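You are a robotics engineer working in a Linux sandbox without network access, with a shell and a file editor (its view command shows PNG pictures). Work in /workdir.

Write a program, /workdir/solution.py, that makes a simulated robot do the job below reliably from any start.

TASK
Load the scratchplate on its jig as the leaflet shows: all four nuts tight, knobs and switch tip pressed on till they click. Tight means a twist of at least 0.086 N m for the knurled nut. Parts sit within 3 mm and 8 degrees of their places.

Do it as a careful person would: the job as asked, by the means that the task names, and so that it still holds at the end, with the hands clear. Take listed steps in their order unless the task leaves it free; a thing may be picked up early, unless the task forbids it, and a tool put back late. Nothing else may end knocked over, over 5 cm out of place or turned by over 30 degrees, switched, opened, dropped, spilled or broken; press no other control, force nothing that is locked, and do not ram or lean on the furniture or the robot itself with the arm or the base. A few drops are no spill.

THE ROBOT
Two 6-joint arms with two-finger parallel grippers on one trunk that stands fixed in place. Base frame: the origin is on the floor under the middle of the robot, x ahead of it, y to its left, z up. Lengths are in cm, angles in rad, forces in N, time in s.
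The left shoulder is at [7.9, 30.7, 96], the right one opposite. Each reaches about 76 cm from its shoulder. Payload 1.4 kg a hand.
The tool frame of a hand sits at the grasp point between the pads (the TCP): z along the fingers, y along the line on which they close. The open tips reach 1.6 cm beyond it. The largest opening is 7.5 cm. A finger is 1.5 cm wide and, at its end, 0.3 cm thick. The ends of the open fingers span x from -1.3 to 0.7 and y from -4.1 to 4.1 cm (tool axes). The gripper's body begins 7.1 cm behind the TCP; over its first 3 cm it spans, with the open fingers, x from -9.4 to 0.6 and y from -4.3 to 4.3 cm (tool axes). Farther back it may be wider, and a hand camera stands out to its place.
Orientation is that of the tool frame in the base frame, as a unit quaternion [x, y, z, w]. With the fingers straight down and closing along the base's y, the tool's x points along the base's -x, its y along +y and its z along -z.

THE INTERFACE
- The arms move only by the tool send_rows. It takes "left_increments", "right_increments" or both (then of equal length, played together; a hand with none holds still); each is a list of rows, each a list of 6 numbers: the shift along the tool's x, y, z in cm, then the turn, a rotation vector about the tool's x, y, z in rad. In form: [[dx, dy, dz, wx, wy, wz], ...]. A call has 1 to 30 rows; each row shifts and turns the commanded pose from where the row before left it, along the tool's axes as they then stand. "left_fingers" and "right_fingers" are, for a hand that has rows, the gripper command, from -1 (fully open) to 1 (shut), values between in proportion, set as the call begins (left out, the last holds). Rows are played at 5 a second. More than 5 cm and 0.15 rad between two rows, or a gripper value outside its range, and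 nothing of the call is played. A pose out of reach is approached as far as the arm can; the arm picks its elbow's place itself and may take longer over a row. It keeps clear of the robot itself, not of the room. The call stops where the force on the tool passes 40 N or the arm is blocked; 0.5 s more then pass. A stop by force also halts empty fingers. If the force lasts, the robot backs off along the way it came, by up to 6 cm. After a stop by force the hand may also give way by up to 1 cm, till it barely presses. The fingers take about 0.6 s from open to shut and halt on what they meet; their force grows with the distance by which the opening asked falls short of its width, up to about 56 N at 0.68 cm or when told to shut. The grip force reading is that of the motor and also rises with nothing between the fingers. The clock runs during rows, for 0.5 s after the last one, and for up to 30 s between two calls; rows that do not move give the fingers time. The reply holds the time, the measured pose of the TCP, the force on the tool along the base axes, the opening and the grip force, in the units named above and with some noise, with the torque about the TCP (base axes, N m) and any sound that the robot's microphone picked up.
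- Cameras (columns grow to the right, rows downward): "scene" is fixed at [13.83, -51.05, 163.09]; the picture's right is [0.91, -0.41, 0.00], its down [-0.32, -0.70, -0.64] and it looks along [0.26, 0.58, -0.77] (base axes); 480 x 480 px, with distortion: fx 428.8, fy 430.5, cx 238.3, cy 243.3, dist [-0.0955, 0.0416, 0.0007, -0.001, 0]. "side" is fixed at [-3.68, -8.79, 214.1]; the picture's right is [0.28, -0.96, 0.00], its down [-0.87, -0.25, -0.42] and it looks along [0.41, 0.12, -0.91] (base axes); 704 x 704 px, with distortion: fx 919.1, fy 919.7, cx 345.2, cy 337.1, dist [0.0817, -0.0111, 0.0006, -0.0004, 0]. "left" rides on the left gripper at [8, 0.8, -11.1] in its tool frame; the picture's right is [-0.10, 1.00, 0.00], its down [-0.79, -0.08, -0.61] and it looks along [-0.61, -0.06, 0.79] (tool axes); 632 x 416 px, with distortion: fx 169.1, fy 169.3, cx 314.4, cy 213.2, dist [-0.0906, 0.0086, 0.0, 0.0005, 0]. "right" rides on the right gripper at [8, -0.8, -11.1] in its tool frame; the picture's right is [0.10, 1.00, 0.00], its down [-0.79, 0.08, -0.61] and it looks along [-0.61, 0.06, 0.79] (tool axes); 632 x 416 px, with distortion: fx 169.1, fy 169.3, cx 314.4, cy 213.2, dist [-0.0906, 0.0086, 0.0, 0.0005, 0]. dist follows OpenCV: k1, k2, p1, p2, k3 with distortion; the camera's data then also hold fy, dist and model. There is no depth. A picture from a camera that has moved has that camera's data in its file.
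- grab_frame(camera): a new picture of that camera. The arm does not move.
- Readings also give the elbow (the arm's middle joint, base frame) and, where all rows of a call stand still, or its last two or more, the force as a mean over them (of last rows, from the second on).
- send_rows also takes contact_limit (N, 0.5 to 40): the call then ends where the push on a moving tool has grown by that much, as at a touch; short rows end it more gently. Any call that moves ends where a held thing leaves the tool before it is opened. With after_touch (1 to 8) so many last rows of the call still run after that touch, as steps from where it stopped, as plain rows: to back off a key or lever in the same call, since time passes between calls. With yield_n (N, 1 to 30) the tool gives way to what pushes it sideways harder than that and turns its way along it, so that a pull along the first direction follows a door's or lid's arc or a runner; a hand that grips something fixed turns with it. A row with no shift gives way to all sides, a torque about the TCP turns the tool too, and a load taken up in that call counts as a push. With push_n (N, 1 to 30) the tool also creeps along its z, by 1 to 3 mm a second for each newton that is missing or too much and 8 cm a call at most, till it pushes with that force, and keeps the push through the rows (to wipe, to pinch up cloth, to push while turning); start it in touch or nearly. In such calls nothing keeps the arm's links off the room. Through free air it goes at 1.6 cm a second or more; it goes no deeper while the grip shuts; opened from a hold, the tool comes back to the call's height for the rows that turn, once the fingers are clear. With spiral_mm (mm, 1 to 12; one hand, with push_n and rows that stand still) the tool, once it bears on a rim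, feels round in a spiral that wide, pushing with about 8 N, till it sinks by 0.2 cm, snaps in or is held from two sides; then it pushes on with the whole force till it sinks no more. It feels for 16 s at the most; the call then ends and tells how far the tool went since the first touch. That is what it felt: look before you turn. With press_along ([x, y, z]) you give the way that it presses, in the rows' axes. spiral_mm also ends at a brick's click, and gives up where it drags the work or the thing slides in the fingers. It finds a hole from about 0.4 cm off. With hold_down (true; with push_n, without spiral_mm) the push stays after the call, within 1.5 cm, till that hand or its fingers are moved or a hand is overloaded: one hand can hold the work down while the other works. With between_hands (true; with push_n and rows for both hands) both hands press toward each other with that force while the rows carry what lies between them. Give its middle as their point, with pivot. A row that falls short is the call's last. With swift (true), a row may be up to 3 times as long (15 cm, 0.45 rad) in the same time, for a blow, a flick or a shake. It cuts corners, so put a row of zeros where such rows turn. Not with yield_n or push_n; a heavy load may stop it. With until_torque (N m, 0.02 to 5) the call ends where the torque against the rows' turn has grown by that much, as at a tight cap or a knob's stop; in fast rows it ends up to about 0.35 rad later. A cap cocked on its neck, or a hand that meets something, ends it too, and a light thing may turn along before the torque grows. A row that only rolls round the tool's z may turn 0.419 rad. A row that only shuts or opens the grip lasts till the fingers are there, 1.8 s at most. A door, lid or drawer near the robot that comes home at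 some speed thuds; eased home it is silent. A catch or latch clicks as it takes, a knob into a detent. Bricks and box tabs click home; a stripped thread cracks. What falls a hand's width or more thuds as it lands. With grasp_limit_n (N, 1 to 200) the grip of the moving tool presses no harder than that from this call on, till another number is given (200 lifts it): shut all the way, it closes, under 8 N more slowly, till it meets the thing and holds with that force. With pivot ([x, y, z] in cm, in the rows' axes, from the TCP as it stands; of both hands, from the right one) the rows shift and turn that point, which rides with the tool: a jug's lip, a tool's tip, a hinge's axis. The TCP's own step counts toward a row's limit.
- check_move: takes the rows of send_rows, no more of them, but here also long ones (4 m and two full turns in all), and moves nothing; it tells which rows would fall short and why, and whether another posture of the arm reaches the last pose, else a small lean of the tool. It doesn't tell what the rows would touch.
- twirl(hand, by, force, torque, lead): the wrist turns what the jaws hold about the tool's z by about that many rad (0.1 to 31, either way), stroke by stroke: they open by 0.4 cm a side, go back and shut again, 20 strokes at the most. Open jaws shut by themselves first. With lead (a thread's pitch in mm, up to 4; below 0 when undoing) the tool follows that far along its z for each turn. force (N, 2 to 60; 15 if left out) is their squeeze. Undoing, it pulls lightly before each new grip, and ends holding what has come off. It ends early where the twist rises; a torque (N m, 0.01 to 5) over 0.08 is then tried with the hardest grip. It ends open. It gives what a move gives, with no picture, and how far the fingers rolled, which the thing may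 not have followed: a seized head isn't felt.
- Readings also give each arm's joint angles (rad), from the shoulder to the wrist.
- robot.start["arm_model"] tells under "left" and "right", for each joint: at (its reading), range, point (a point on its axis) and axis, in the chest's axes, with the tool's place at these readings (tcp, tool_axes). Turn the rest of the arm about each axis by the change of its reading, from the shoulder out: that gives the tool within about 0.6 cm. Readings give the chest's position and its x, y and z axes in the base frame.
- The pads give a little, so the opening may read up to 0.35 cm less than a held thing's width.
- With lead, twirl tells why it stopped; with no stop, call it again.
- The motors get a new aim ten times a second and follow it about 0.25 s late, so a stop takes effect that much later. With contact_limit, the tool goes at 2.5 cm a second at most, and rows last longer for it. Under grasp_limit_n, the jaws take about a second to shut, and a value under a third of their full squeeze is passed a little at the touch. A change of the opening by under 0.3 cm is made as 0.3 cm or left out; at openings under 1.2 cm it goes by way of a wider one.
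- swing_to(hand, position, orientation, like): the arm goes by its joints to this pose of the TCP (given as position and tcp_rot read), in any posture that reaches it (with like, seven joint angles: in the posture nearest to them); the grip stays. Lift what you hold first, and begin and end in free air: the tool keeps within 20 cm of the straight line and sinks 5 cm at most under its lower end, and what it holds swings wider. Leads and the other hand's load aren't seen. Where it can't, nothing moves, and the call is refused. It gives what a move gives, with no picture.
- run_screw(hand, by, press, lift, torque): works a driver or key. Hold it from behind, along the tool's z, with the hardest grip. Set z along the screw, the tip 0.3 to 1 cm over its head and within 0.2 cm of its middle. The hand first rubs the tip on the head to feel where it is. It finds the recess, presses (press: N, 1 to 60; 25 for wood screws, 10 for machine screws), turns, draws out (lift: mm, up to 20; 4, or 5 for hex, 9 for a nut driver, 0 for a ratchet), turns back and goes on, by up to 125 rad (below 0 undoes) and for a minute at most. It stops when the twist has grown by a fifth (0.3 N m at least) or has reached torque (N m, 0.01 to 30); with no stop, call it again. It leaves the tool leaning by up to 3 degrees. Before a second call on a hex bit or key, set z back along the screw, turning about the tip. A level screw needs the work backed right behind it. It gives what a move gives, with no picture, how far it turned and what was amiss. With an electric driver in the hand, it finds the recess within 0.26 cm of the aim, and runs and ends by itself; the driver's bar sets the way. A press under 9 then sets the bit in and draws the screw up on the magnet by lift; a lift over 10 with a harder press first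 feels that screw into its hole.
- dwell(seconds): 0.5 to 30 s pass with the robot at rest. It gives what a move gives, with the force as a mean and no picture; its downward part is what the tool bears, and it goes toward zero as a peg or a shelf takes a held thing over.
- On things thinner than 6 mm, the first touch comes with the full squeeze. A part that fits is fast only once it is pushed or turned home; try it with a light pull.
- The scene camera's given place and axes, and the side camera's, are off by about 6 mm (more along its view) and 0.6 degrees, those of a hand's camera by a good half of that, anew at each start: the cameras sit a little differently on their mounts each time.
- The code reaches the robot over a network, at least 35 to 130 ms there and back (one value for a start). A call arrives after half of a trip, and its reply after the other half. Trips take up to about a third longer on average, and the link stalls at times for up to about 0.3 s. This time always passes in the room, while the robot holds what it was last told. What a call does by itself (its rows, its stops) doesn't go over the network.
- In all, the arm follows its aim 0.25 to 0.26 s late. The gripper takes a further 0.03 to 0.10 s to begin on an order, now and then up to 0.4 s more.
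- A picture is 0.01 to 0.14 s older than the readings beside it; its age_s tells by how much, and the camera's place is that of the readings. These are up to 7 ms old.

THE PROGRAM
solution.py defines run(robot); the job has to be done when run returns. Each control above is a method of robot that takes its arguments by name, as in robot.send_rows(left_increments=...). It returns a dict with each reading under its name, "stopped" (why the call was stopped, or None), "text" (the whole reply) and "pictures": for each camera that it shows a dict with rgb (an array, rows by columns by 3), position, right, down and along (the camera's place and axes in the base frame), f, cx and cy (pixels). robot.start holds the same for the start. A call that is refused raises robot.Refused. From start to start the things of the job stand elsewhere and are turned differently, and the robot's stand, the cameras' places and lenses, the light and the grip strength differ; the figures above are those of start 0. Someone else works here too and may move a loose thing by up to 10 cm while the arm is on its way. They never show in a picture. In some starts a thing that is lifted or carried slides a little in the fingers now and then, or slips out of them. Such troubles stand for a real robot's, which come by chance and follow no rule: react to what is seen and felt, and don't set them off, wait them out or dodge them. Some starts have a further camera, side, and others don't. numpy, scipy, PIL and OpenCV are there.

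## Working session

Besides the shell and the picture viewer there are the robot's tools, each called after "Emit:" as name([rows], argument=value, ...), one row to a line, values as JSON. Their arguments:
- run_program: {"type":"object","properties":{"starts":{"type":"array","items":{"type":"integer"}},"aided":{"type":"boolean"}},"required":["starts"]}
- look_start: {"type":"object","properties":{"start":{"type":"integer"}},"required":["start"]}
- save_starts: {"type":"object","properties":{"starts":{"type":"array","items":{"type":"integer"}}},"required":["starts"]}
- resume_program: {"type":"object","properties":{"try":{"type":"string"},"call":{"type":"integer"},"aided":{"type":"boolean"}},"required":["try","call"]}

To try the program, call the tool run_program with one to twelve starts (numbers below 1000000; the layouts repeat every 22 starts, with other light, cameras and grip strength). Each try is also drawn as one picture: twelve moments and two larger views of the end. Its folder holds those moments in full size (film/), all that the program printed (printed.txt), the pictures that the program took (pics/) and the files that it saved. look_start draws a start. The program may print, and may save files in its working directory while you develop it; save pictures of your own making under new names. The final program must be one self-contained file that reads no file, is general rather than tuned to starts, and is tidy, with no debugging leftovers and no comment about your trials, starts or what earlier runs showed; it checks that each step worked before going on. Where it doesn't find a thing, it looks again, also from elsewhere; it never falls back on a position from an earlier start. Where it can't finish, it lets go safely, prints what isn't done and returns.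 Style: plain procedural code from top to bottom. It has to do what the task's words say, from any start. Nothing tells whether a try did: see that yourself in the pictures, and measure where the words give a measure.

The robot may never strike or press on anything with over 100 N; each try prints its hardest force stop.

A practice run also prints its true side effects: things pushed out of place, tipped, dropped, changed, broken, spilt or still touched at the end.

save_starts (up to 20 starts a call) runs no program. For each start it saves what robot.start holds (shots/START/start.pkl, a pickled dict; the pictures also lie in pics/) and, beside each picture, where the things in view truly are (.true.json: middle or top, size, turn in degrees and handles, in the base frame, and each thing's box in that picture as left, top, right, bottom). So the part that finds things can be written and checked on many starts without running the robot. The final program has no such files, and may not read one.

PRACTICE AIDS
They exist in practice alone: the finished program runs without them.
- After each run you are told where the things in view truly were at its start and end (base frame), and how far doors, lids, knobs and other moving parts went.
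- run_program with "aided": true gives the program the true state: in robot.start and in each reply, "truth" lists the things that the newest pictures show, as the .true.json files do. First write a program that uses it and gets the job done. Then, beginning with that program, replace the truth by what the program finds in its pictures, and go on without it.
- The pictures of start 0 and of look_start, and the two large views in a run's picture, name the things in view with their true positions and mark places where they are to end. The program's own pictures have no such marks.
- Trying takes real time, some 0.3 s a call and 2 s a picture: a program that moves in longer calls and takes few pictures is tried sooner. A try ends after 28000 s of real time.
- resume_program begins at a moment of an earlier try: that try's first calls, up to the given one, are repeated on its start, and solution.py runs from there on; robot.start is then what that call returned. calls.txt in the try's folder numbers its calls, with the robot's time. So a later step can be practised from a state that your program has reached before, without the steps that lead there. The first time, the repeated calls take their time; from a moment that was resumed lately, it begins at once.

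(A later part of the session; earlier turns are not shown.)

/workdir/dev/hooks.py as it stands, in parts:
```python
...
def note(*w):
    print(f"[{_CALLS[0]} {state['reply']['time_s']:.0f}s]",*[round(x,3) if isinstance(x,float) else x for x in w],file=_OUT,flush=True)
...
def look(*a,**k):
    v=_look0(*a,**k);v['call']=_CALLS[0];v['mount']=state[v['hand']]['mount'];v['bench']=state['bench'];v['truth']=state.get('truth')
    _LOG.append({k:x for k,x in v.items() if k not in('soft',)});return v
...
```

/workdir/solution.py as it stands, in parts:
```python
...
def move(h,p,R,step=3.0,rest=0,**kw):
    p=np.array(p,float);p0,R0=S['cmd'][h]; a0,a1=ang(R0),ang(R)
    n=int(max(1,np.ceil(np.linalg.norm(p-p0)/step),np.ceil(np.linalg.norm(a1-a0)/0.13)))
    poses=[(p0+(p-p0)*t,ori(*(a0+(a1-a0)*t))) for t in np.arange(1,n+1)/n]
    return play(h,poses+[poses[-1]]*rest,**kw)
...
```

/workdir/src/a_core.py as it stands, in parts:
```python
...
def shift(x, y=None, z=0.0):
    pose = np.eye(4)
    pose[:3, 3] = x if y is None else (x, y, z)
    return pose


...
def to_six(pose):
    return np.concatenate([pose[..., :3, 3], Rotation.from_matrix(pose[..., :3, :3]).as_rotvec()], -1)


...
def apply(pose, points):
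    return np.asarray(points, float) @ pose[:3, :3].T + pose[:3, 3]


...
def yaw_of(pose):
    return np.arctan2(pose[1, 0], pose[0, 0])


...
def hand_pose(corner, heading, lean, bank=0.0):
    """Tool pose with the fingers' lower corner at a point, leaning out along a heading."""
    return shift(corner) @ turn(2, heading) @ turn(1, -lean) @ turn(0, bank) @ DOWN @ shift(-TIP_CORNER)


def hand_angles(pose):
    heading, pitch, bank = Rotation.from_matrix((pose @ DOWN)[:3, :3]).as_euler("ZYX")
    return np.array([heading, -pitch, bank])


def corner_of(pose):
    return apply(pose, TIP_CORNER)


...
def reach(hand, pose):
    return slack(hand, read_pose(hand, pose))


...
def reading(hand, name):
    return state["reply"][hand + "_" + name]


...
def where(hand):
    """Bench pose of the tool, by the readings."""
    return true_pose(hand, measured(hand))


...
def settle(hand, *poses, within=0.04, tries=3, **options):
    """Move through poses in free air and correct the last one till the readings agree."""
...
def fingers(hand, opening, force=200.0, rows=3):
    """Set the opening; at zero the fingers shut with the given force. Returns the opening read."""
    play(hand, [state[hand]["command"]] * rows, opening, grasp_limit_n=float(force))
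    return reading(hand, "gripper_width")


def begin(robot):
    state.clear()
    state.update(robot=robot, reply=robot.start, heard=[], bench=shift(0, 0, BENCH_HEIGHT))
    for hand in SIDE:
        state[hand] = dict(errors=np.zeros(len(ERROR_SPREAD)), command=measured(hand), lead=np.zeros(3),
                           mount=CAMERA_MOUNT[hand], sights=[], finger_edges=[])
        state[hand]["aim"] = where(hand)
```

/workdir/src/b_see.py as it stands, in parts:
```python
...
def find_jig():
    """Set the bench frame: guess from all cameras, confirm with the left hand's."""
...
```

```bash
cd /workdir; cat src/a_core.py
```

```text
"""Load a scratchplate on its jig with two soft arms and their hand cameras.

Lengths are in cm. Poses are 4 x 4 matrices. The bench frame has its origin on
the bench top under the middle of the jig, x toward the pickup slots, y to the
left, z up. Each arm calibrates itself against the jig from its own pictures.
"""
import cv2
import numpy as np
from scipy.spatial.transform import Rotation

rad = np.radians
SIDE = {"left": 1, "right": -1}
BENCH_HEIGHT = 74.0
JIG_TOP = 2.4
FULL_OPENING = 7.5
TIP_CORNER = np.array([0.6, 0.0, 1.6])
FOREARM = np.hypot(24.5, 6.0)
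FOREARM_ANGLE = np.arctan2(6.0, 24.5)

state = {}


class Trouble(Exception):
    """A step did not work out."""


def note(*words):
    print(*words)


# ---------------------------------------------------------------- geometry

def turn(axis, angle):
    """Pose that turns about one axis; angle may be an array."""
    angle = np.asarray(angle, float)
    pose = np.zeros(angle.shape + (4, 4))
    i, j = (axis + 1) % 3, (axis + 2) % 3
    pose[..., 3, 3] = pose[..., axis, axis] = 1
    pose[..., i, i] = pose[..., j, j] = np.cos(angle)
    pose[..., j, i] = np.sin(angle)
    pose[..., i, j] = -np.sin(angle)
    return pose


def shift(x, y=None, z=0.0):
    pose = np.eye(4)
    pose[:3, 3] = x if y is None else (x, y, z)
    return pose


def flat(x, y, yaw, z=0.0):
    return shift(x, y, z) @ turn(2, yaw)


def to_pose(six):
    pose = shift(six[:3])
    pose[:3, :3] = cv2.Rodrigues(np.array(six[3:6], float))[0]
    return pose


def to_six(pose):
    return np.concatenate([pose[..., :3, 3], Rotation.from_matrix(pose[..., :3, :3]).as_rotvec()], -1)


def inv(pose):
    return np.linalg.inv(pose)


def apply(pose, points):
    return np.asarray(points, float) @ pose[:3, :3].T + pose[:3, 3]


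def wrap(angle, period=2 * np.pi):
    return (angle + period / 2) % period - period / 2


def yaw_of(pose):
    return np.arctan2(pose[1, 0], pose[0, 0])


def norm(vector):
    return float(np.linalg.norm(vector))


def jacobian(function, x, step=1e-5):
    value = function(x)
    return value, np.stack([(function(x + step * e) - value) / step for e in np.eye(len(x))], -1)


DOWN = turn(1, np.pi).round()


def hand_pose(corner, heading, lean, bank=0.0):
    """Tool pose with the fingers' lower corner at a point, leaning out along a heading."""
    return shift(corner) @ turn(2, heading) @ turn(1, -lean) @ turn(0, bank) @ DOWN @ shift(-TIP_CORNER)


def hand_angles(pose):
    heading, pitch, bank = Rotation.from_matrix((pose @ DOWN)[:3, :3]).as_euler("ZYX")
    return np.array([heading, -pitch, bank])


def corner_of(pose):
    return apply(pose, TIP_CORNER)


# -------------------------------------------------------------- kinematics

LINKS = [(shift(0, 0, 0), 2, 0.0), (shift(2, 0, 0), 1, 0.0), (shift(0, 0, 26.4), 1, -np.pi / 2),
         (shift(24.5, 0, 6), 1, -np.pi / 2), (shift(0, 0, -7.4), 0, 0.0), (shift(0, 0, 0), 2, 0.0)]
FLANGE = shift(-4.4, 0, -16.63) @ DOWN
CAMERA_MOUNT = {"left": to_pose([8.054, 0.787, -11.067, -0.4963, -0.5480, 1.6015]),
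                "right": to_pose([8.035, -0.799, -11.053, -0.5338, -0.4840, 1.4154])}

# Arm errors: base (6), joint offsets (6), sag of the pitch joints (3), tool (6).
ERROR_SPREAD = np.array([1.5, 1.5, 1.0, 0.006, 0.006, 0.02, 0.015, 0.015, 0.015, 0.035, 0.035, 0.035,
                         0.01, 0.01, 0.01, 0.1, 0.1, 0.1, 0.005, 0.005, 0.005])


def forward(hand, joints):
    pose = shift(6, 30 * SIDE[hand], 96)
    for i, (link, axis, zero) in enumerate(LINKS):
        pose = pose @ link @ turn(axis, joints[..., i] + zero)
    return pose @ FLANGE


def inverse(hand, pose):
    """Joint angles for a read pose, and by how much the arm is too short for it."""
    wrist = apply(pose, [-4.4, 0, -16.63]) - [6, 30 * SIDE[hand], 96]
    azimuth = np.arctan2(wrist[1], wrist[0])
    local = turn(2, -azimuth) @ pose
    swing = np.arcsin(np.clip(local[1, 2], -1, 1))
    pitch = np.arctan2(local[0, 2], -local[2, 2])
    roll = yaw_of(turn(0, -swing) @ turn(1, pitch) @ local @ DOWN)
    out, up = norm(wrist[:2]) - 2 - 7.4 * np.sin(pitch), wrist[2] + 7.4 * np.cos(pitch)
    span = np.hypot(out, up)
    bend = np.arccos(np.clip((span ** 2 - 26.4 ** 2 - FOREARM ** 2) / (2 * 26.4 * FOREARM), -1, 1))
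    shoulder = np.pi / 2 - np.arctan2(up, out) - np.arctan2(FOREARM * np.sin(bend), 26.4 + FOREARM * np.cos(bend))
    elbow = bend + FOREARM_ANGLE
    return np.array([azimuth, shoulder, elbow, np.pi - shoulder - elbow - pitch, swing, roll]), span - 26.4 - FOREARM


def correction(hand, joints, errors):
    """What lies between the read tool pose and the true one, in the tool frame."""
    pitches = np.cumsum(joints[..., 1:4], -1)
    hand_load = np.sin(pitches[..., 2])
    forearm_load = np.sin(pitches[..., 1] - FOREARM_ANGLE) + 0.35 * hand_load
    bent = joints + errors[6:12]
    bent[..., 1:4] += errors[12:15] * np.stack(
        [np.sin(pitches[..., 0]) + 0.6 * forearm_load, forearm_load, hand_load], -1)
    return inv(forward(hand, joints)) @ forward(hand, bent) @ to_pose(errors[15:21])


def true_pose(hand, read, errors=None):
    """Bench pose of the tool for a read pose."""
    errors = state[hand]["errors"] if errors is None else errors
    base = inv(state["bench"] @ to_pose(errors[:6]))
    return base @ read @ correction(hand, inverse(hand, read)[0], errors)


def read_pose(hand, pose):
    """The pose that the arm has to read for the tool to be at a bench pose."""
    errors = state[hand]["errors"]
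    wanted = read = state["bench"] @ to_pose(errors[:6]) @ pose
    for _ in range(3):
        read = wanted @ inv(correction(hand, inverse(hand, read)[0], errors))
    return read


def slack(hand, read):
    """Room left to the nearest limit of the arm, in rad; below zero is out of reach."""
    joints, short = inverse(hand, read)
    return min(joints[2] - 0.52 - max(short, 0), 2.85 - joints[2], joints[1] + 0.7, 1.50 - abs(joints[3]),
               1.45 - abs(joints[4]), 2.03 - abs(joints[5]))


def reach(hand, pose):
    return slack(hand, read_pose(hand, pose))


def calibrate(hand):
    """Fit the arm's errors to all camera poses that were measured against the jig."""
    arm = state[hand]
    sights = arm["sights"][:12] + arm["sights"][12:][-60:]
    reads, cameras, weights = (np.array(column) for column in zip(*sights))
    joints = np.array([inverse(hand, read)[0] for read in reads])
    seen = inv(cameras)

    def misses(errors):
        tool = inv(state["bench"] @ to_pose(errors[:6])) @ reads @ correction(hand, joints, errors)
        return np.einsum("nij,nj->ni", weights, to_six(seen @ tool @ arm["mount"]))

    for _ in range(3):
        miss, slope = jacobian(misses, arm["errors"])
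        trust = 1 / np.sqrt(1 + (miss ** 2).sum(1) / 20) if len(sights) > 3 else np.ones(len(sights))
        rows = (slope * trust[:, None, None]).reshape(-1, len(ERROR_SPREAD))
        arm["errors"] = arm["errors"] - np.linalg.solve(
            rows.T @ rows + np.diag(ERROR_SPREAD ** -2),
            rows.T @ (miss * trust[:, None]).ravel() + arm["errors"] / ERROR_SPREAD ** 2)


# ------------------------------------------------------------------ motion

SHAKE = np.array([0.004, 0.004, -0.007, 0.008, 0.009, 0.009])


def reading(hand, name):
    return state["reply"][hand + "_" + name]


def measured(hand):
    pose = shift(reading(hand, "position"))
    pose[:3, :3] = Rotation.from_quat(reading(hand, "tcp_rot")).as_matrix()
    return pose


def where(hand):
    """Bench pose of the tool, by the readings."""
    return true_pose(hand, measured(hand))


def play(hand, reads, opening=None, **options):
    """Send the tool through a list of read poses; False if it was stopped."""
    arm = state[hand]
    if opening is not None:
        options[hand + "_fingers"] = float(np.clip(1 - 2 * opening / FULL_OPENING, -1, 1))
    for first in range(0, len(reads), 30):
        rows = []
        for read in reads[first:first + 30]:
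            rows.append(to_six(inv(arm["command"]) @ read).tolist())
            arm["command"] = read
        state["reply"] = state["robot"].send_rows(**{hand + "_increments": rows}, **options)
        state["heard"] += [line for line in state["reply"]["text"].split("\n") if "sound" in line or "heard" in line]
        if state["reply"]["stopped"] or "out of reach" in state["reply"]["text"]:
            note(hand, "arm stopped:", state["reply"]["stopped"] or "out of reach")
            arm["command"] = measured(hand)
            arm["aim"] = where(hand)
            return False
    return True


def between(start, end, step):
    """Tool poses from one to another, the fingertips going straight."""
    a, b = corner_of(start), corner_of(end)
    angles, change = hand_angles(start), hand_angles(end) - hand_angles(start)
    count = int(np.ceil(max(norm(b - a) / step, norm(change) / 0.12, 1)))
    return [hand_pose(a + (b - a) * t, *(angles + change * t)) for t in np.arange(1, count + 1) / count]


def fine_steps(start, reads):
    """The same path with no row longer than the robot allows."""
    path = []
    for read in reads:
        six = to_six(inv(start) @ read)
        count = int(np.ceil(max(norm(six[:3]) / 4.5, norm(six[3:]) / 0.14, 1)))
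        path += [start @ to_pose(six * k / count) for k in range(1, count)] + [read]
        start = read
    return path


def shaken(hand, read, count=6, size=0.8):
    """A dying shake of all joints, which frees them from their friction."""
    joints = inverse(hand, read)[0]
    rest = inv(forward(hand, joints)) @ read
    return [forward(hand, joints + SHAKE * share * (-1) ** k) @ rest
            for k, share in enumerate(np.linspace(size, 0.15, count))] + [read]


def move(hand, *poses, step=3.0, shake=0, rest=0, **options):
    """Move through bench poses. step is the way per row, one value or one for each pose."""
    arm = state[hand]
    path, last = [], arm["aim"]
    for pose, length in zip(poses, np.broadcast_to(step, len(poses))):
        path += between(last, pose, length)
        last = pose
    reads = [shift(arm["lead"]) @ read_pose(hand, pose) for pose in path]
    floor = min(-0.12, slack(hand, arm["command"]) - 0.05)
    if min(slack(hand, read) for read in reads) < floor:
        raise Trouble("a pose is out of reach")
    reads = fine_steps(arm["command"], reads)
    if shake:
        reads += shaken(hand, reads[-1], shake)
    arm["aim"] = last
    return play(hand, reads + reads[-1:] * rest, **options)


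def settle(hand, *poses, within=0.04, tries=3, **options):
    """Move through poses in free air and correct the last one till the readings agree."""
    arm = state[hand]
    for _ in range(tries):
        if not move(hand, *poses, shake=6, **options):
            return False
        miss = read_pose(hand, poses[-1])[:3, 3] - measured(hand)[:3, 3]
        if norm(miss) < within:
            break
        arm["lead"] = np.clip(arm["lead"] + 0.8 * miss, -0.8, 0.8)
        poses, options = poses[-1:], {}
    return True


def fingers(hand, opening, force=200.0, rows=3):
    """Set the opening; at zero the fingers shut with the given force. Returns the opening read."""
    play(hand, [state[hand]["command"]] * rows, opening, grasp_limit_n=float(force))
    return reading(hand, "gripper_width")


def begin(robot):
    state.clear()
    state.update(robot=robot, reply=robot.start, heard=[], bench=shift(0, 0, BENCH_HEIGHT))
    for hand in SIDE:
        state[hand] = dict(errors=np.zeros(len(ERROR_SPREAD)), command=measured(hand), lead=np.zeros(3),
                           mount=CAMERA_MOUNT[hand], sights=[], finger_edges=[])
        state[hand]["aim"] = where(hand)
```

```bash
cd /workdir; cat src/b_see.py; cat dev/hooks.py; cat dev/base.py
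```

```text
# ---------------------------------------------------------------- pictures

EDGE_BLEED = 0.2


def project(view, points):
    """Pixels of points given in the camera's frame."""
    k1, k2, p1, p2 = view["dist"][:4]
    depth = np.maximum(points[..., 2], 1e-3)
    x, y = points[..., 0] / depth, points[..., 1] / depth
    r2 = np.minimum(x * x + y * y, 12)
    gain = 1 + k1 * r2 + k2 * r2 * r2
    return np.stack([(x * gain + 2 * p1 * x * y + p2 * (r2 + 2 * x * x)) * view["f"] + view["cx"],
                     (y * gain + p1 * (r2 + 2 * y * y) + 2 * p2 * x * y) * view["fy"] + view["cy"]], -1)


def pixels(view, points):
    """Pixels of bench points."""
    return project(view, apply(inv(view["pose"]), points))


def in_frame(view, spots, border=4):
    height, width = view["rgb"].shape[:2]
    return ((spots[..., 0] > border) & (spots[..., 0] < width - 1 - border)
            & (spots[..., 1] > border) & (spots[..., 1] < height - 1 - border))


def sample(image, spots, method=cv2.INTER_CUBIC):
    grid = np.clip(spots, -1e4, 1e4).astype(np.float32).reshape(len(spots), -1, 2)
    values = cv2.remap(image, grid, None, method, borderMode=cv2.BORDER_REPLICATE)
    return values.reshape(spots.shape[:-1] + image.shape[2:])


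def make_view(picture):
    view = {key: picture[key] for key in ("rgb", "f", "cx", "cy")}
    view["fy"] = picture.get("fy", picture["f"])
    view["dist"] = np.array(picture.get("dist", np.zeros(5)), float)
    view["soft"] = cv2.GaussianBlur(picture["rgb"].astype(np.float32), (0, 0), 0.7)
    u, _, v = np.linalg.svd(np.array([picture["right"], picture["down"], picture["along"]]).T)
    view["given"] = shift(picture["position"])
    view["given"][:3, :3] = u @ v
    view["pose"] = inv(state["bench"]) @ view["given"]
    view["hidden"] = np.zeros(picture["rgb"].shape[:2], np.uint8)
    return view


def find_edges(image, spots, normals, span):
    """The steepest fall of brightness along each normal: its place and its steepness."""
    steps = np.arange(-span - 1, span + 1.01, 0.5)
    profile = sample(image, spots[:, None] + steps[None, :, None] * normals[:, None])
    fall, steps = profile[:, :-2] - profile[:, 2:], steps[1:-1]
    best = np.clip(np.argmax(fall * np.exp(-0.3 * (steps / span) ** 2), 1), 1, len(steps) - 2)
    before, peak, after = (fall[np.arange(len(best)), best + k] for k in (-1, 0, 1))
    offset = steps[best] + 0.5 * np.clip(0.5 * (before - after) / np.minimum(before - 2 * peak + after, -1e-6), -1, 1)
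    return spots + offset[:, None] * normals, np.where(abs(offset) < span, peak, 0)


def edge_normals(view, pose, points, along, outward):
    """Pixels of edge points and the picture's normals there, pointing the outward way."""
    spots = project(view, apply(pose, points))
    tangent = project(view, apply(pose, points + 0.01 * along)) - spots
    normals = tangent[:, ::-1] * [1, -1] / (np.linalg.norm(tangent, axis=1, keepdims=True) + 1e-12)
    side = ((project(view, apply(pose, points + 0.01 * outward)) - spots) * normals).sum(1)
    return spots, normals * np.sign(side)[:, None]


# ------------------------------------------------------------- own fingers

FINGER_EDGES = [((-0.49, 0.0, 1.57), (-1.88, 0.0, -0.03), 8, (0, -1, 0)),
                ((-1.88, 0.0, -0.03), (-5.13, 0.24, -3.59), 6, (0, -1, 0)),
                ((0.64, 0.28, 1.6), (0.64, 0.76, -1.16), 8, (0, 1, 0)),
                ((0.64, 0.76, -1.16), (0.66, 2.28, -4.84), 16, (0, 1, 0)),
                ((0.6, 0.0, 1.58), (-0.49, 0.0, 1.57), 2, (0, -1, 0)),
                ((0.6, 0.1, 1.59), (0.63, 0.18, 1.59), 1, (0, 0, 1))]
FINGER_BLOCKS = [[(0.62, 0, 1.6), (0.62, 0.28, 1.6), (-0.5, 0, 1.6), (0.64, 0.76, -1.16), (0.64, 0, -1.16),
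                  (-2.9, 0.07, -1.16)],
                 [(0.64, 0.76, -1.16), (0.64, 0, -1.16), (-2.9, 0.07, -1.16), (0.66, 2.3, -4.84),
                  (0.66, 2.6, -6.7), (-7.5, 0.3, -6.0), (-7.5, 2.6, -7.0)]]
BODY_BLOCK = [(x, y, z) for x, z in ((0.7, -6.2), (-9, -7), (2.5, -8.5), (2.0, -15)) for y in (-4.8, 4.8)]


def on_finger(points, side, opening):
    return np.asarray(points, float) * [1, side, 1] + [0, side * opening / 2, 0]


def fit_mount(hand, view, opening):
    """Refine where the camera sits on the hand from the outline of the empty fingers."""
    arm = state[hand]
    points, along, outward = [], [], []
    for side in (1, -1):
        for start, end, count, way in FINGER_EDGES:
            start, end = on_finger([start, end], side, opening)
            for share in (np.arange(count) + 0.8) / (count + 0.6):
                points.append(start + share * (end - start))
                along.append(end - start)
                outward.append(np.multiply(way, [1, side, 1]))
    points, along, outward = np.array(points), np.array(along), np.array(outward)
    grey = view["soft"].mean(2)
    spread = np.array([0.25, 0.25, 0.35, 0.004, 0.004, 0.004])
    offset = to_six(inv(CAMERA_MOUNT[hand]) @ arm["mount"])
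    for span in (3, 2) if len(arm["finger_edges"]) > 2 else (10, 7, 5, 3, 2):
        spots, normals = edge_normals(view, inv(arm["mount"]), points, along, outward)
        found, steep = find_edges(-grey, spots, normals, span)
        good = (steep > 5) & (sample(grey, found - 1.6 * normals) < 80)
        edges = arm["finger_edges"] + [(points[good], found[good], normals[good])]
        known, seen, ways = (np.vstack(column) for column in zip(*edges))

        def misses(six):
            spots = project(view, apply(inv(CAMERA_MOUNT[hand] @ to_pose(six)), known))
            return ((spots - seen) * ways).sum(1) - EDGE_BLEED

        for _ in range(3):
            miss, slope = jacobian(misses, offset)
            weight = 4 / (1 + (miss / max(0.3, span / 5)) ** 2) / np.sqrt(len(edges))
            offset = offset - np.linalg.solve(slope.T @ (weight[:, None] * slope) + np.diag(spread ** -2),
                                              slope.T @ (weight * miss) + offset / spread ** 2)
        arm["mount"] = CAMERA_MOUNT[hand] @ to_pose(offset)
    arm["finger_edges"] = edges


def hand_mask(hand, view, opening):
    """Pixels that the hand itself covers."""
    mask = np.zeros(view["rgb"].shape[:2], np.uint8)
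    blocks = [on_finger(block, side, opening) for block in FINGER_BLOCKS for side in (1, -1)] + [BODY_BLOCK]
    for block in blocks:
        spots = project(view, apply(inv(state[hand]["mount"]), block))
        cv2.fillConvexPoly(mask, cv2.convexHull(np.round(spots * 16).astype(np.int32)), 1, shift=4)
    return cv2.dilate(mask, np.ones((3, 3), np.uint8))


# ----------------------------------------------------------------- the jig

SLOTS = [(2.5, 7.6), (2.5, 2.0), (2.5, -3.6)]
STUDS = [(-4.8, 4.8), (-4.8, 0.0), (-4.8, -4.8), (-3.6, -9.5)]


def oblong(length, width, radius=0.0, middle=(0, 0), count=5):
    """Outline of a rectangle with round corners, anticlockwise."""
    outline = []
    for k, (sx, sy) in enumerate(((1, 1), (-1, 1), (-1, -1), (1, -1))):
        for angle in (k + np.linspace(0, 1, count if radius else 1)) * np.pi / 2:
            point = (sx * (length / 2 - radius) + radius * np.cos(angle), sy * (width / 2 - radius) + radius * np.sin(angle))
            if not outline or min(norm(np.subtract(point, outline[i])) for i in (0, -1)) > 1e-6:
                outline.append(point)
    return np.array(outline) + middle


def disc(diameter, middle=(0, 0), count=24):
    angles = np.arange(count) * 2 * np.pi / count
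    return np.c_[np.cos(angles), np.sin(angles)] * diameter / 2 + middle


def pot_pocket(middle):
    angles = np.linspace(-1.78, 1.78, 15)
    return np.vstack([np.c_[np.cos(angles), np.sin(angles)] * 1.235, [(-1.945, 0.845), (-1.945, -0.845)]]) + middle


JIG_OUTLINE = oblong(18.0, 26.6, 0.86)
POCKETS = ([oblong(8.44, 2.49, 1.245, slot, 7) for slot in SLOTS]
           + [oblong(1.7, 1.9, 0, STUDS[0]), pot_pocket(STUDS[1]), pot_pocket(STUDS[2]), oblong(2.48, 1.99, 0, STUDS[3])])


def edge_points(outline, height, spacing, sign=1):
    """Points, tangents and outward normals along an anticlockwise outline."""
    rows = []
    for start, end in zip(outline, np.roll(outline, -1, 0)):
        length = norm(end - start)
        dx, dy = (end - start) / length
        count = max(1, int(round(length / spacing)))
        for share in (np.arange(count) + 0.75) / (count + 0.5):
            rows.append([[*(start + share * (end - start)), height], [dx, dy, 0], [sign * dy, -sign * dx, 0]])
    return np.array(rows)


JIG_EDGES = np.vstack([edge_points(JIG_OUTLINE, JIG_TOP, 0.55)]
                      + [edge_points(pocket, JIG_TOP, 0.45, -1) for pocket in POCKETS])


def track_jig(view, pose, spans, spread, covered=None):
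    """Camera pose from the jig's edges: the pose, its information matrix and the edges that agree."""
    points, along, outward = JIG_EDGES.transpose(1, 0, 2)
    red, warmth = view["soft"][..., 0].copy(), view["soft"][..., 0] - view["soft"][..., 2]
    hidden = cv2.dilate(view["hidden"] if covered is None else view["hidden"] | covered, np.ones((5, 5), np.uint8))
    offset = np.zeros(6)
    for span in spans:
        into = inv(pose @ to_pose(offset))
        spots, normals = edge_normals(view, into, points, along, outward)
        found, steep = find_edges(red, spots, normals, span)
        inside = sample(red, found - 2 * normals)
        usable = (apply(into, points)[:, 2] > 1) & in_frame(view, spots) & (sample(hidden, spots, cv2.INTER_NEAREST) == 0)
        good = usable & (steep > 6) & (sample(warmth, found - 2 * normals) > 0.27 * inside)
        if good.sum() < 25:
            return pose, np.zeros((6, 6)), 0, usable.sum()

        def misses(six):
            spots = project(view, apply(inv(pose @ to_pose(six)), points[good]))
            return ((spots - found[good]) * normals[good]).sum(1) + EDGE_BLEED

        for _ in range(3):
            miss, slope = jacobian(misses, offset)
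            weight = 4 / (1 + (miss / max(0.3, span / 6)) ** 2)
            information = slope.T @ (weight[:, None] * slope)
            offset = offset - np.linalg.solve(information + np.diag(spread ** -2),
                                              slope.T @ (weight * miss) + offset / spread ** 2)
    return pose @ to_pose(offset), information, int((abs(miss) < 0.7).sum()), usable.sum()


def catch_jig(view, pose):
    """Like track_jig, but from a camera pose that may be several degrees off."""
    points, _, outward = JIG_EDGES.transpose(1, 0, 2)
    soft = cv2.GaussianBlur(view["soft"], (0, 0), 1.4)
    woodiness = np.clip(soft[..., 0] - soft[..., 2], 0, None) * soft[..., 0]
    inner, outer = (apply(inv(pose), points + k * outward) for k in (-0.5, 0.5))
    scores = []
    for a in np.linspace(-0.16, 0.16, 19):
        for b in np.linspace(-0.16, 0.16, 19):
            for c in (-0.08, 0.0, 0.08):
                change = to_pose([0, 0, 0, a, b, c])
                spots = project(view, apply(change, np.stack([inner, outer])))
                values = sample(woodiness, spots, cv2.INTER_LINEAR)
                scores.append(((values[0] - values[1]).sum(), (a, b, c)))
    spread = np.array([3, 3, 3, 0.2, 0.2, 0.2])
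    fits = [track_jig(view, pose @ inv(to_pose([0, 0, 0, *angles])), (12, 8, 6, 4, 3, 2, 2), spread)
            for _, angles in sorted(scores, reverse=True)[:4]]
    return max(fits, key=lambda fit: fit[2])


def look(hand, empty=False, rough=False, steady=True):
    """A picture of a hand's camera, with its bench pose and that of the tool."""
    arm = state[hand]
    view = make_view(state["robot"].grab_frame(camera=hand)["pictures"][hand])
    view["hand"], view["opening"] = hand, reading(hand, "gripper_width")
    if empty and view["opening"] > 2.5 and len(arm["finger_edges"]) < 10:
        fit_mount(hand, view, view["opening"])
    view["hidden"] = hand_mask(hand, view, view["opening"])
    read = view["given"] @ inv(CAMERA_MOUNT[hand])
    read[:3, 3] = reading(hand, "position")
    view["read"] = read
    view["pose"] = true_pose(hand, read) @ arm["mount"]
    locate(view, rough, steady)
    return view


def locate(view, rough=False, steady=True, covered=None):
    """Correct a view's pose by the jig, where that shows, and teach the arm from it."""
    hand, arm = view["hand"], state[view["hand"]]
    spread = np.array([0.15, 0.15, 0.15, 0.006, 0.006, 0.006]) * (1 if len(arm["sights"]) > 5 else 8)
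    if rough:
        pose, information, agreeing, usable = catch_jig(view, view["pose"])
    else:
        pose, information, agreeing, usable = track_jig(view, view["pose"], (5, 3, 2, 2), spread, covered)
    view["fixed"] = agreeing > max(50, 0.4 * usable)
    view["agree"] = (agreeing, usable)
    if view["fixed"]:
        view["pose"] = pose
        if steady:
            cover = inv(information + np.eye(6)) + np.diag(np.array([0.05, 0.05, 0.05, 0.0015, 0.0015, 0.0015]) ** 2)
            arm["sights"].append((view["read"], pose, np.linalg.cholesky(inv(cover)).T))
            recalibrate(hand)
    view["tool"] = view["pose"] @ inv(arm["mount"])


def recalibrate(hand):
    arm = state[hand]
    aim = read_pose(hand, arm["aim"])
    calibrate(hand)
    arm["aim"] = true_pose(hand, aim)


def from_above(view, height, xs, ys):
    """The picture laid out on a level plane, rows along x, and where it is valid."""
    grid = np.stack([*np.meshgrid(xs, ys, indexing="ij"), np.full((len(xs), len(ys)), height)], -1)
    points = apply(inv(view["pose"]), grid)
    spots = project(view, points)
    valid = (points[..., 2] > 1) & in_frame(view, spots, 1) & (sample(view["hidden"], spots, cv2.INTER_NEAREST) == 0)
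    return sample(view["soft"], spots, cv2.INTER_LINEAR), valid


def jig_guesses(view):
    """Scored places (x, y, yaw) where the view shows something like the jig."""
    cell = 0.5
    xs, ys = np.arange(5, 105, cell), np.arange(-70, 90, cell)
    image, valid = from_above(view, JIG_TOP, xs, ys)
    wood = ((image[..., 0] > 1.45 * image[..., 2]) & (image[..., 0] > 1.03 * image[..., 1])
            & (image[..., 1] > 0.68 * image[..., 0]) & (image[..., 0] > 100))
    evidence = np.where(valid, np.where(wood, 1.0, -1.0), 0).astype(np.float32)
    guesses = []
    for yaw in np.arange(-np.pi, np.pi, rad(6)):
        stencil = np.zeros((81, 81), np.float32)
        for outlines, value in (([oblong(22, 30.6, 2)], -1.2), ([JIG_OUTLINE], 1), (POCKETS, -3)):
            for outline in outlines:
                spots = outline @ turn(2, yaw)[:2, :2].T / cell + 40
                cv2.fillConvexPoly(stencil, np.round(spots[:, ::-1] * 16).astype(np.int32), value, shift=4)
        scores = cv2.filter2D(evidence, -1, stencil - 0.15 * (stencil > 0), borderType=cv2.BORDER_CONSTANT)
        i, j = np.unravel_index(np.argmax(scores), scores.shape)
        guesses.append((float(scores[i, j]), xs[i], ys[j], yaw))
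    return sorted(guesses, reverse=True)[:2]


def set_bench(pose):
    aims = {hand: read_pose(hand, state[hand]["aim"]) for hand in SIDE}
    state["bench"] = pose
    for hand in SIDE:
        state[hand]["aim"] = true_pose(hand, aims[hand])


def find_jig():
    """Set the bench frame: guess from all cameras, confirm with the left hand's."""
    robot, level = state["robot"], shift(0, 0, BENCH_HEIGHT)
    fixed = [name for name in robot.start["pictures"] if name not in SIDE]
    for corner, heading in (((40, 26, 19), 0.0), ((34, 20, 20), -0.35), ((32, 28, 20), 0.45), ((46, 18, 20), -0.2)):
        set_bench(level)
        move("left", hand_pose(corner, heading, 0.35), rest=1)
        views = [make_view(robot.grab_frame(camera=name)["pictures"][name]) for name in fixed]
        view = make_view(robot.grab_frame(camera="left")["pictures"]["left"])
        fit_mount("left", view, reading("left", "gripper_width"))
        view["hidden"] = hand_mask("left", view, reading("left", "gripper_width"))
        for _, x, y, yaw in sorted(sum((jig_guesses(one) for one in views + [view]), []), reverse=True):
            bench = level @ flat(x, y, yaw)
            pose, _, agreeing, usable = catch_jig(view, inv(bench) @ view["given"])
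            if agreeing > max(150, 0.55 * usable):
                for one in views:
                    seen, _, count, _ = track_jig(one, inv(bench) @ one["given"], (4, 3, 2, 2),
                                                  np.array([1, 1, 1, 0.03, 0.03, 0.05]))
                    if count > 200:
                        found = one["given"] @ inv(seen)
                        bench = level @ flat(found[0, 3], found[1, 3], yaw_of(found))
                set_bench(bench)
                return
    raise Trouble("the jig was not found")


import pickle as _pk, time as _time
_LOG=[];_OUT=open('out.txt','w');_T0=_time.time();_CALLS=[0]
np.set_printoptions(precision=3,suppress=True,linewidth=200)
def note(*w):
    print(f"[{_CALLS[0]} {state['reply']['time_s']:.0f}s]",*[round(x,3) if isinstance(x,float) else x for x in w],file=_OUT,flush=True)
class _Spy:
    def __init__(s,r): s.r=r;s.start=r.start;s.Refused=r.Refused
    def __getattr__(s,n):
        f=getattr(s.r,n)
        def g(**k):
            x=f(**k);_CALLS[0]+=1
            if 'truth' in x and x['truth']: state['truth']=x['truth']
            return x
        return g
_look0=look
def look(*a,**k):
    v=_look0(*a,**k);v['call']=_CALLS[0];v['mount']=state[v['hand']]['mount'];v['bench']=state['bench'];v['truth']=state.get('truth')
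    _LOG.append({k:x for k,x in v.items() if k not in('soft',)});return v
def save():
    _pk.dump(_LOG,open('views.pkl','wb'))
    _pk.dump({k:v for k,v in state.items() if k not in('robot',)},open('state.pkl','wb'))
    note('real',_time.time()-_T0)
def truth(name):
    return [inv(state['bench'])@flat(t['centre'][0],t['centre'][1],rad(t['yaw']),74) for t in state['robot'].start['truth'] if name in t['name']]
def run(robot):
    import traceback
    try: main(_Spy(robot))
    except Exception: print(traceback.format_exc()[-700:]);note(traceback.format_exc())
    save()
import numpy as np, json, cv2, pickle, glob, os
from scipy.spatial.transform import Rotation as Rot
def loadpic(path):
    d=json.load(open(path+'.json')); d['rgb']=cv2.imread(path+'.png')[:,:,::-1].copy(); return d
def Kd(c): return np.array([[c['f'],0,c['cx']],[0,c['fy'],c['cy']],[0,0,1.]]),np.array(c['dist'],float)
def Rc(c): return np.array([c['right'],c['down'],c['along']]).T
def back(c,uv,z):
    K,d=Kd(c); n=cv2.undistortPoints(np.array(uv,float).reshape(-1,1,2),K,d).reshape(-1,2)
    r=np.c_[n,np.ones(len(n))]@Rc(c).T; p=np.array(c['position'])
    return p+r*((z-p[2])/r[:,2:3])
def rz(a): c,s=np.cos(a),np.sin(a); return np.array([[c,-s,0],[s,c,0],[0,0,1.]])
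def ry(a): c,s=np.cos(a),np.sin(a); return np.array([[c,0,s],[0,1.,0],[-s,0,c]])
def rx(a): c,s=np.cos(a),np.sin(a); return np.array([[1.,0,0],[0,c,-s],[0,s,c]])
D=np.diag([-1.,1,-1])
FORE=np.hypot(24.5,6);FA=np.arctan2(6,24.5)
def ik(side,p,R):
    # returns azimuth, shoulder, elbow, pitch, wyaw, roll
    w=p-4.4*R[:,0]-16.63*R[:,2]-np.array([6,30*side,96])
    az=np.arctan2(w[1],w[0]); Rl=rz(-az)@R; z=Rl[:,2]
    wy=np.arcsin(np.clip(z[1],-1,1)); pit=np.arctan2(z[0],-z[2])
    Rr=(ry(-pit)@rx(wy)).T@Rl@D; roll=np.arctan2(Rr[1,0],Rr[0,0])
    r=np.hypot(w[0],w[1])-2-7.4*np.sin(pit); h=w[2]+7.4*np.cos(pit)
    d=np.hypot(r,h); c=(26.4**2+FORE**2-d*d)/(2*26.4*FORE)
    if abs(c)>1: return None
    bend=np.pi-np.arccos(c)
    up=np.arctan2(h,r)+np.arctan2(FORE*np.sin(bend),26.4+FORE*np.cos(bend))
    q2=np.pi/2-up; q3=bend+FA; q4=np.pi-q2-q3-pit
    return np.array([az,q2,q3,q4,wy,roll])

np.set_printoptions(precision=3,suppress=True,linewidth=170)
rad=np.radians
def proj(c,Q):
    d=c['dist']; z=np.maximum(Q[...,2],1e-3); x=Q[...,0]/z;y=Q[...,1]/z;r=np.minimum(x*x+y*y,12);k=1+d[0]*r+d[1]*r*r
    return np.stack([(x*k+2*d[2]*x*y+d[3]*(r+2*x*x))*c['f']+c['cx'],(y*k+d[2]*(r+2*y*y)+2*d[3]*x*y)*c['fy']+c['cy']],-1)
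def TT(R,p):
    T=np.eye(4);T[:3,:3]=R;T[:3,3]=p;return T
def inv(T): return TT(T[:3,:3].T,-T[:3,:3].T@T[:3,3])
def app(T,P): return np.asarray(P)@T[:3,:3].T+T[:3,3]
def expo(x): return TT(Rot.from_rotvec(x[3:6]).as_matrix(),x[:3])
def logo(T): return np.r_[T[:3,3],Rot.from_matrix(T[:3,:3]).as_rotvec()]
def camT(c):
    U,_,V=np.linalg.svd(Rc(c)); return TT(U@V,c['position'])
def rectify(c,Tcj,x0,x1,y0,y1,z,s,img=None):
    xs=np.arange(x1,x0,-1/s);ys=np.arange(y1,y0,-1/s)
    X,Y=np.meshgrid(xs,ys,indexing='ij');P=np.stack([X,Y,np.full_like(X,z)],-1)
    uv=proj(c,app(Tcj,P)).astype('f4')
    return cv2.remap(c['rgb'] if img is None else img,uv[...,0],uv[...,1],cv2.INTER_CUBIC)
def sheet(ims,n,path='v/a.png'):
    H=max(i.shape[0] for i in ims);W=max(i.shape[1] for i in ims)
    ims=[np.pad(i,((0,H-i.shape[0]),(0,W-i.shape[1]),(0,0))) for i in ims]
    while len(ims)%n: ims.append(np.zeros_like(ims[0]))
    cv2.imwrite(path,np.vstack([np.hstack(ims[i:i+n]) for i in range(0,len(ims),n)])[:,:,::-1].astype(np.uint8))
def pics(run):
    return [e for e in pickle.load(open(f'runs/{run}/log.pkl','rb')) if e[0]=='pic']
```

View /workdir/start0/pics/000_side.png

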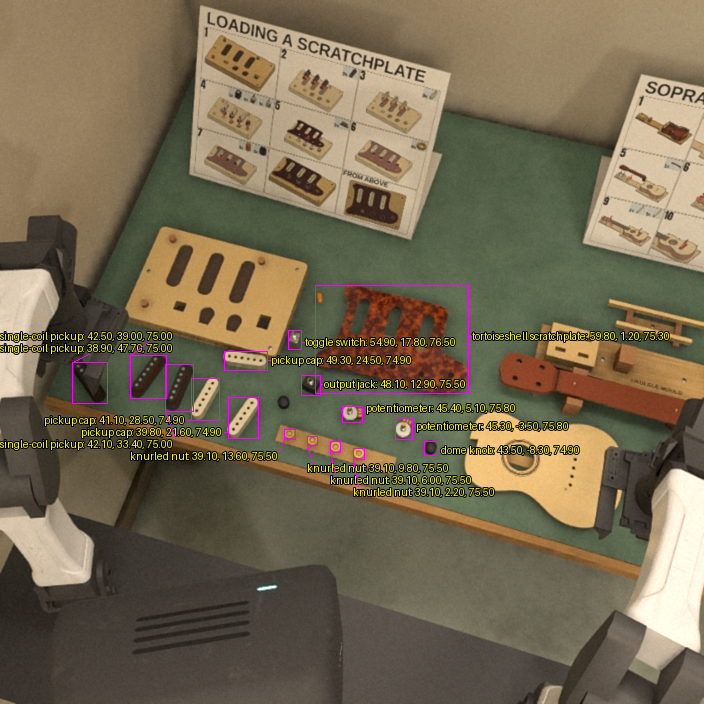

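```bash
cd /workdir; cat dev/e1.py dev/e2.py; python3 -c "
import pickle
s=pickle.load(open('shots/0/start.pkl','rb'));print(s.keys());print(s['text'][:1500])
import json
t=json.load(open('shots/0/pics/000_side.true.json'));print(json.dumps(t)[:2500])"; ls runs/004_start0 runs/005_start0; head -c 1500 runs/005_start0/calls.txt
```

```text
def run(robot):
    init(robot); t0=time.time()
    T=robot.start['truth']
    n=max([t['centre'] for t in T if 'nut' in t['name']],key=lambda c:c[1])
    O=np.array([n[0]-39.1,n[1]-13.6,0]); h='left'
    rng=np.random.default_rng(int(n[0]*10))
    move(h,[40,25,90],ori(0,0.2))
    k=0
    while k<26:
        p=O+[rng.uniform(42,66),rng.uniform(14,40),rng.uniform(82,92)]
        psi=rad(rng.uniform(-45,45));th=rad(rng.uniform(-5,45))
        R=ori(psi,th)
        camp=p+R@[8,0.8,-11.1]
        p0,R0=S['cmd'][h]
        if camp[1]>O[1]+44 or camp[2]<83 or (p+R@[0,0,-24])[1]>O[1]+40: continue
        if not all(ok(h,p0+(p-p0)*t,ori(*(ang(R0)+(ang(R)-ang(R0))*t))) for t in np.linspace(0.1,1,8)): continue
        move(h,p,R,rest=1,left_fingers=float([-1,-0.5,0,0.5,0.9][k%5])); pic(h); k+=1
        print('pose',p,ang(R),err(h),S['last']['left_ft_force'],S['last']['left_gripper_width'])
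    move(h,O+[50,30,86],ori(0,0.5),left_fingers=1.0)
    p=O+[55,30,82.];R=ori(0,0.5)
    move(h,p,R); print('at',err(h))
    move(h,p,R,rest=5); print('rest',err(h))
    for ax in range(3):
        for d in (0.05,0.05,0.05,0.05,-0.05,-0.05,-0.05,-0.05,-0.05,-0.05):
            p=p.copy();p[ax]+=d; move(h,p,R); print(ax,d,meas(h)[0]-O,err(h),S['last']['left_ft_force'])
    pic(h)
    p=O+[59,22,80.];move(h,p,R);pic(h)
    for z in (79,78.5,78,77.5,77,76.5,76,75.5,75,74.5):
        p[2]=z; r=move(h,p,R,rest=2); print('press',z,meas(h)[0]-O,err(h),r['left_ft_force'],r['left_wrist_torque'],np.array(r['left_joint angles'])[[0,1,3,4,5,6]],ik(h,p,R))
        if z in(78,76.5): pic(h)
        if abs(r['left_ft_force'][2])>28: break
    pic(h)
    move(h,O+[55,22,84],R);print(err(h))
    save(); print('real',time.time()-t0,S['last']['time_s'])
def fk(h,q):
    R=rz(q[0]);p=np.array([6,30*SIDE[h],96.])+R@[2,0,0]
    R=R@ry(q[1]);p=p+R@[0,0,26.4];R=R@ry(q[2]-np.pi/2);p=p+R@[24.5,0,6];R=R@ry(q[3]-np.pi/2);p=p+R@[0,0,-7.4]
    R=R@rx(q[4])@rz(q[5]);return p+R@[-4.4,0,-16.63],R@D
def run(robot):
    init(robot); t0=time.time();out=open('out.txt','w')
    h='left'
    rng=np.random.default_rng(1)
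    p0=np.array([52,26,86.]);R=ori(0,0.5)
    move(h,p0,R)
    for name,amps,per in (('plain',[],1),('d1',np.linspace(1,0.1,10),1),('d2',np.linspace(1,0.1,6),2),('d1big',2*np.linspace(1,0.1,12),1),('d1s',np.linspace(.7,0.1,6),1)):
        E=[]
        for k in range(9):
            p=p0+rng.uniform(-1,1,3)*(0.6 if k%2 else 0.15)
            q=ik(h,p,R);A=np.array([.004,.004,-.007,.008,.009,.009])
            poses=[(p,R)]+[fk(h,q+A*a*(-1)**i) for i,a in enumerate(amps) for _ in range(per)]+[(p,R)]
            play(h,poses);E.append(err(h))
        E=np.array(E);print(name,'mean',E.mean(0),'sd',E.std(0),file=out)
    # fingers seen by the other hand
    move('right',[36,-14,96],ori(rad(40),0.3))
    move('left',[40,6,96],ori(0,0),left_fingers=-1.0)
    for pr,psi,th in (([38,-8,95],60,35),([34,-4,95],65,40),([46,-6,95],100,40),([46,-3,97],100,40)):
        if ok('right',np.array(pr,float),ori(rad(psi),rad(th))):
            move('right',pr,ori(rad(psi),rad(th)));pic('right');pic('left')
        else: print('no',pr,file=out)
    move('left',[40,6,96],ori(0,0),left_fingers=1.0,rest=3);pic('right');pic('left')
    move('left',[42,7,96],ori(rad(-60),0),rest=1);pic('right');pic('left')
    save()
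dict_keys(['stopped', 'text', 'time_s', 'left_position', 'left_tcp_rot', 'left_ft_force', 'left_wrist_torque', 'left_gripper_width', 'left_finger_force', 'left_joint angles', 'left_elbow', 'right_position', 'right_tcp_rot', 'right_ft_force', 'right_wrist_torque', 'right_gripper_width', 'right_finger_force', 'right_joint angles', 'right_elbow', 'chest position', 'chest axes', 'pictures', 'arm_model'])
time_s: 0.0
left_position: [31.71, 41.66, 96.81]
left_tcp_rot: [-0.003, 1.0, 0.003, 0.0]
left_ft_force: [-0.1, -0.5, -0.4]
left_wrist_torque: [0.01, 0.0, 0.02]
left_gripper_width: 7.51
left_finger_force: 0.0
left_joint angles: [-0.368, 0.192, 0.0, 1.66, 1.288, 1.576, -0.363]
left_elbow: [12.6, 32.48, 121.92]
right_position: [31.43, -35.55, 96.74]
right_tcp_rot: [0.002, 1.0, -0.003, 0.001]
right_ft_force: [-0.1, -1.0, 1.0]
right_wrist_torque: [-0.01, 0.04, 0.01]
right_gripper_width: 7.51
right_finger_force: 0.1
right_joint angles: [-0.18, 0.119, 0.0, 1.751, 1.271, 1.578, -0.175]
right_elbow: [11.02, -30.89, 122.2]
chest position: [-0.0, 0.01, 96.01]
chest axes: [[1.0, -0.0004, 0.0], [0.0004, 1.0, 0.0], [0.0, 0.0, 1.0]]
{"time_s": 0.0, "things": [{"name": "single-coil pickup", "centre": [38.9, 47.7, 75.0], "size": [2.4, 8.3, 1.9], "yaw": -37.0, "tilt": 0, "foot_top_z": [74.0, 75.9], "box": [72, 362, 107, 403]}, {"name": "pickup cap", "centre": [41.1, 28.5, 74.9], "size": [1.8, 7.0, 1.8], "yaw": -99.0, "tilt": 0, "foot_top_z": [74.0, 75.8], "box": [191, 378, 219, 420]}, {"name": "single-coil pickup", "centre": [42.5, 39.0, 75.0], "size": [2.4, 8.3, 1.9], "yaw": -104.0, "tilt": 0, "foot_top_z": [74.0, 75.9], "box": [130, 355, 166, 398]}, {"name": "pickup cap", "centre": [39.8, 21.6, 74.9], "size": [1.8, 7.0, 1.8], "yaw": 75.0, "tilt": 0, "foot_top_z": [74.0, 75.8], "box": [228,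 397, 258, 438]}, {"name": "single-coil pickup", "centre": [42.1, 33.4, 75.0], "size": [2.4, 8.3, 1.9], "yaw": -90.0, "tilt": 0, "foot_top_z": [74.0, 75.9], "box": [165, 364, 193, 411]}, {"name": "pickup cap", "centre": [49.3, 24.5, 74.9], "size": [1.8, 7.0, 1.8], "yaw": 7.0, "tilt": 0, "foot_top_z": [74.0, 75.8], "box": [224, 351, 267, 370]}, {"name": "toggle switch", "centre": [54.9, 17.8, 76.5], "size": [1.8, 1.6, 5.0], "yaw": -1.0, "tilt": 0, "foot_top_z": [74.0, 79.0], "box": [288, 330, 301, 349]}, {"name": "potentiometer", "centre": [45.4, 5.1, 75.8], "size": [2.4, 3.1, 3.7], "yaw": 20.0, "tilt": 0, "foot_top_z": [74.0, 77.7], "box": [342, 406, 362, 422]}, {"name": "potentiometer", "centre": [45.3, -3.5, 75.8], "size": [2.4, 3.1, 3.7], "yaw": 79.0, "tilt": 0, "foot_top_z": [74.0, 77.7], "box": [395, 418, 412, 439]}, {"name": "output jack", "centre": [48.1, 12.9, 75.5], "size": [1.9, 2.4, 3.1], "yaw": 170.0, "tilt": 0, "foot_top_z": [74.0, 77.1], "box": [301, 375, 320, 395]}, {"name": "tortoiseshell scratchplate", "centre": [59.8, 1.2, 75.3], "size": [24.6, 16.3, 0.2], "yaw": -90.0, "tilt": 0, "foot_top_z": [75.2, 75.4], "box": [315, 285, 468, 393]}, {"name": "knurled nut", "centre": [39.1, 13.6, 75.5], "size": [1.6, 1.5, 0.4], "yaw": -90.0, "tilt": 0, "foot_top_z": [75.3, 75.7], "box": [284, 429, 295, 439]}, {"name": "knurled nut", "centre": [39.1, 9.8, 75.5], "size": [1.6, 1.5, 0.4], "yaw": -90.0, "tilt": 0, "foot_top_z": [75.3, 75.7], "box": [307, 436, 317, 445]}, {"name": "knurled nut", "centre": [39.1, 6.0, 75.5], "size": [1.6, 1.5, 0.4], "yaw": -90.0, "tilt": 0, "foot_top_z": [75.3, 75.7], "box": [330, 441, 340, 452]}, {"name": "knurled nut", "centre": [39.1, 2.2, 75.5], "size": [1.6, 1.5, 0.4], "yaw": -90.0, "tilt": 0, "foot_top_z": [75.3, 75.7], "box": [353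, 448, 364, 459]}, {"name": "dom
runs/004_start0:
calls.txt
film
film.png
log.pkl
pics
printed.txt
solution.py

runs/005_start0:
calls.txt
film
film.png
log.pkl
out.txt
pics
printed.txt
solution.py
1 2.6 s send_rows
2 3.5 s send_rows
3 4.5 s send_rows
4 5.4 s send_rows
5 6.4 s send_rows
6 7.3 s send_rows
7 8.3 s send_rows
8 9.2 s send_rows
9 10.2 s send_rows
10 11.1 s send_rows
11 14.1 s send_rows
12 17.1 s send_rows
13 20.0 s send_rows
14 22.9 s send_rows
15 25.9 s send_rows
16 28.9 s send_rows
17 31.8 s send_rows
18 34.8 s send_rows
19 37.7 s send_rows
20 41.1 s send_rows
21 44.4 s send_rows
22 47.8 s send_rows
23 51.2 s send_rows
24 54.5 s send_rows
25 57.9 s send_rows
26 61.2 s send_rows
27 64.6 s send_rows
28 67.9 s send_rows
29 71.3 s send_rows
30 74.6 s send_rows
31 78.0 s send_rows
32 81.3 s send_rows
33 84.7 s send_rows
34 88.0 s send_rows
35 91.3 s send_rows
36 94.7 s send_rows
37 98.1 s send_rows
38 100.2 s send_rows
39 102.4 s send_rows
40 104.5 s send_rows
41 106.7 s send_rows
42 108.8 s send_rows
43 111.0 s send_rows
44 113.1 s send_rows
45 115.3 s send_rows
46 117.4 s send_rows
47 119.7 s send_rows
48 122.1 s send_rows
49 123.5 s send_rows
50 123.5 s grab_frame
51 123.6 s grab_frame
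52 124.6 s send_rows
53 124.6 s grab_frame
54 124.7 s grab_frame
55 126.2 s send_rows
56 126.5 s grab_frame
57 126.5 s grab_frame
58 127.5 s send_rows
59 127.5 s grab_frame
60 127.6 s grab_frame
61 129.3 s send_rows
62 129.4 s grab_frame
63 129.5 s grab_frame
64 130.6 s send_rows
65 130.7 s grab_frame
66 130.8 s grab_frame
```

```bash
cd /workdir; cat > dev/e3.py <<'EOF'

def cam_pose(target,dist,heading,lean,elev):
    """tool pose with camera at dist from target, seen from elevation elev"""
    cam=np.array(target)+dist*np.array([-np.cos(elev)*np.cos(heading),-np.cos(elev)*np.sin(heading),np.sin(elev)])
    T=hand_pose((0,0,0),heading,lean)
    return shift(cam-apply(T,[8,0.8,-11.1]))@T
def best_lean(hand,corner,heading,lo=0.0):
    for lean in np.arange(lo,1.0,0.05):
        if reach(hand,hand_pose(corner,heading,lean))>0.1: return hand_pose(corner,heading,lean)
def main(robot):
    begin(robot); find_jig(); note('bench',state['bench'][:3,3],yaw_of(state['bench']))
    h='left'
    v=look(h,empty=True,rough=True); note(v['agree'],state[h]['errors'])
    for k,(c,hd,ln) in enumerate((((-4,0,12),0,0.3),((-2,-4,7),-0.5,0.45),((2,4,7),0.3,0.6),((-12,2,9),0.0,0.0),((-12,-8,9),0.6,0.1),((-10,-22,12),0.4,0.4),((4,-14,10),0,0.65),((-4.8,0,5),0,0.4))):
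        P=best_lean(h,c,hd,ln)
        if P is None: note('skip',c); continue
        move(h,P,rest=2,opening=[7.5,5,3.5][k%3]); pred=where(h)
        v=look(h,empty=True,rough=k<2); note(k,hand_angles(P),v['agree'],to_six(inv(pred)@v['tool']))
    note(state[h]['errors'],to_six(inv(CAMERA_MOUNT[h])@state[h]['mount']))
    fingers(h,7.5)
    seen=set()
    for t in robot.start['truth']:
        if t['name'] in seen and 'pot' not in t['name']: continue
        seen.add(t['name'])
        p=apply(inv(state['bench']),t['centre'])
        note(t['name'],p,t['yaw'])
        if 'plate' in t['name']: continue
        for hd,ln,el,d in ((-0.3,0.85,0.9,8.5),(-0.5,1.0,0.5,13)):
            P=cam_pose(p,d,hd,ln,el)
            if reach(h,P)<0.05 or corner_of(P)[2]<6: note('skip',reach(h,P),corner_of(P)); continue
            A=state[h]['aim']
            try: move(h,shift(0,0,3)@A,shift(0,0,3)@P,P,rest=2)
            except Trouble as e: note(e); continue
            v=look(h); note('pic',len(_LOG)-1,v['agree'])
    for c,hd,ln in (((-5,-31,8),-0.6,0.6),((4,-28,6),-0.6,0.8),((10,6,6),0,0.9),((2,2,7),0,0.9)):
        P=best_lean(h,c,hd,ln)
        if P is None: note('skip',c); continue
        move(h,shift(0,0,3)@state[h]['aim'],P,rest=2); v=look(h); note('pic',len(_LOG)-1,v['agree'])
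    # jig height by touch
    fingers(h,0,60)
    for c in ((-7.5,-8,3.4),(-7.5,8,3.4)):
        P=best_lean(h,c,0,0.2); settle(h,shift(0,0,3)@P,P); v=look(h)
        for k in range(1,9):
            move(h,shift(0,0,-0.2*k)@P,rest=2); v=look(h,steady=False) if k%2==0 else v
            note('touch',k,corner_of(where(h)),corner_of(v['tool']),reading(h,'ft_force'))
        move(h,shift(0,0,3)@P)
    note(state['reply']['text'])
EOF
cat > build.sh <<'EOF'
#!/bin/bash
cd /workdir; cat src/[a-y]_*.py dev/hooks.py "$@" > solution.py; python3 -m py_compile solution.py
EOF
chmod +x build.sh; ./build.sh dev/e3.py
```

```text
(no output)
```

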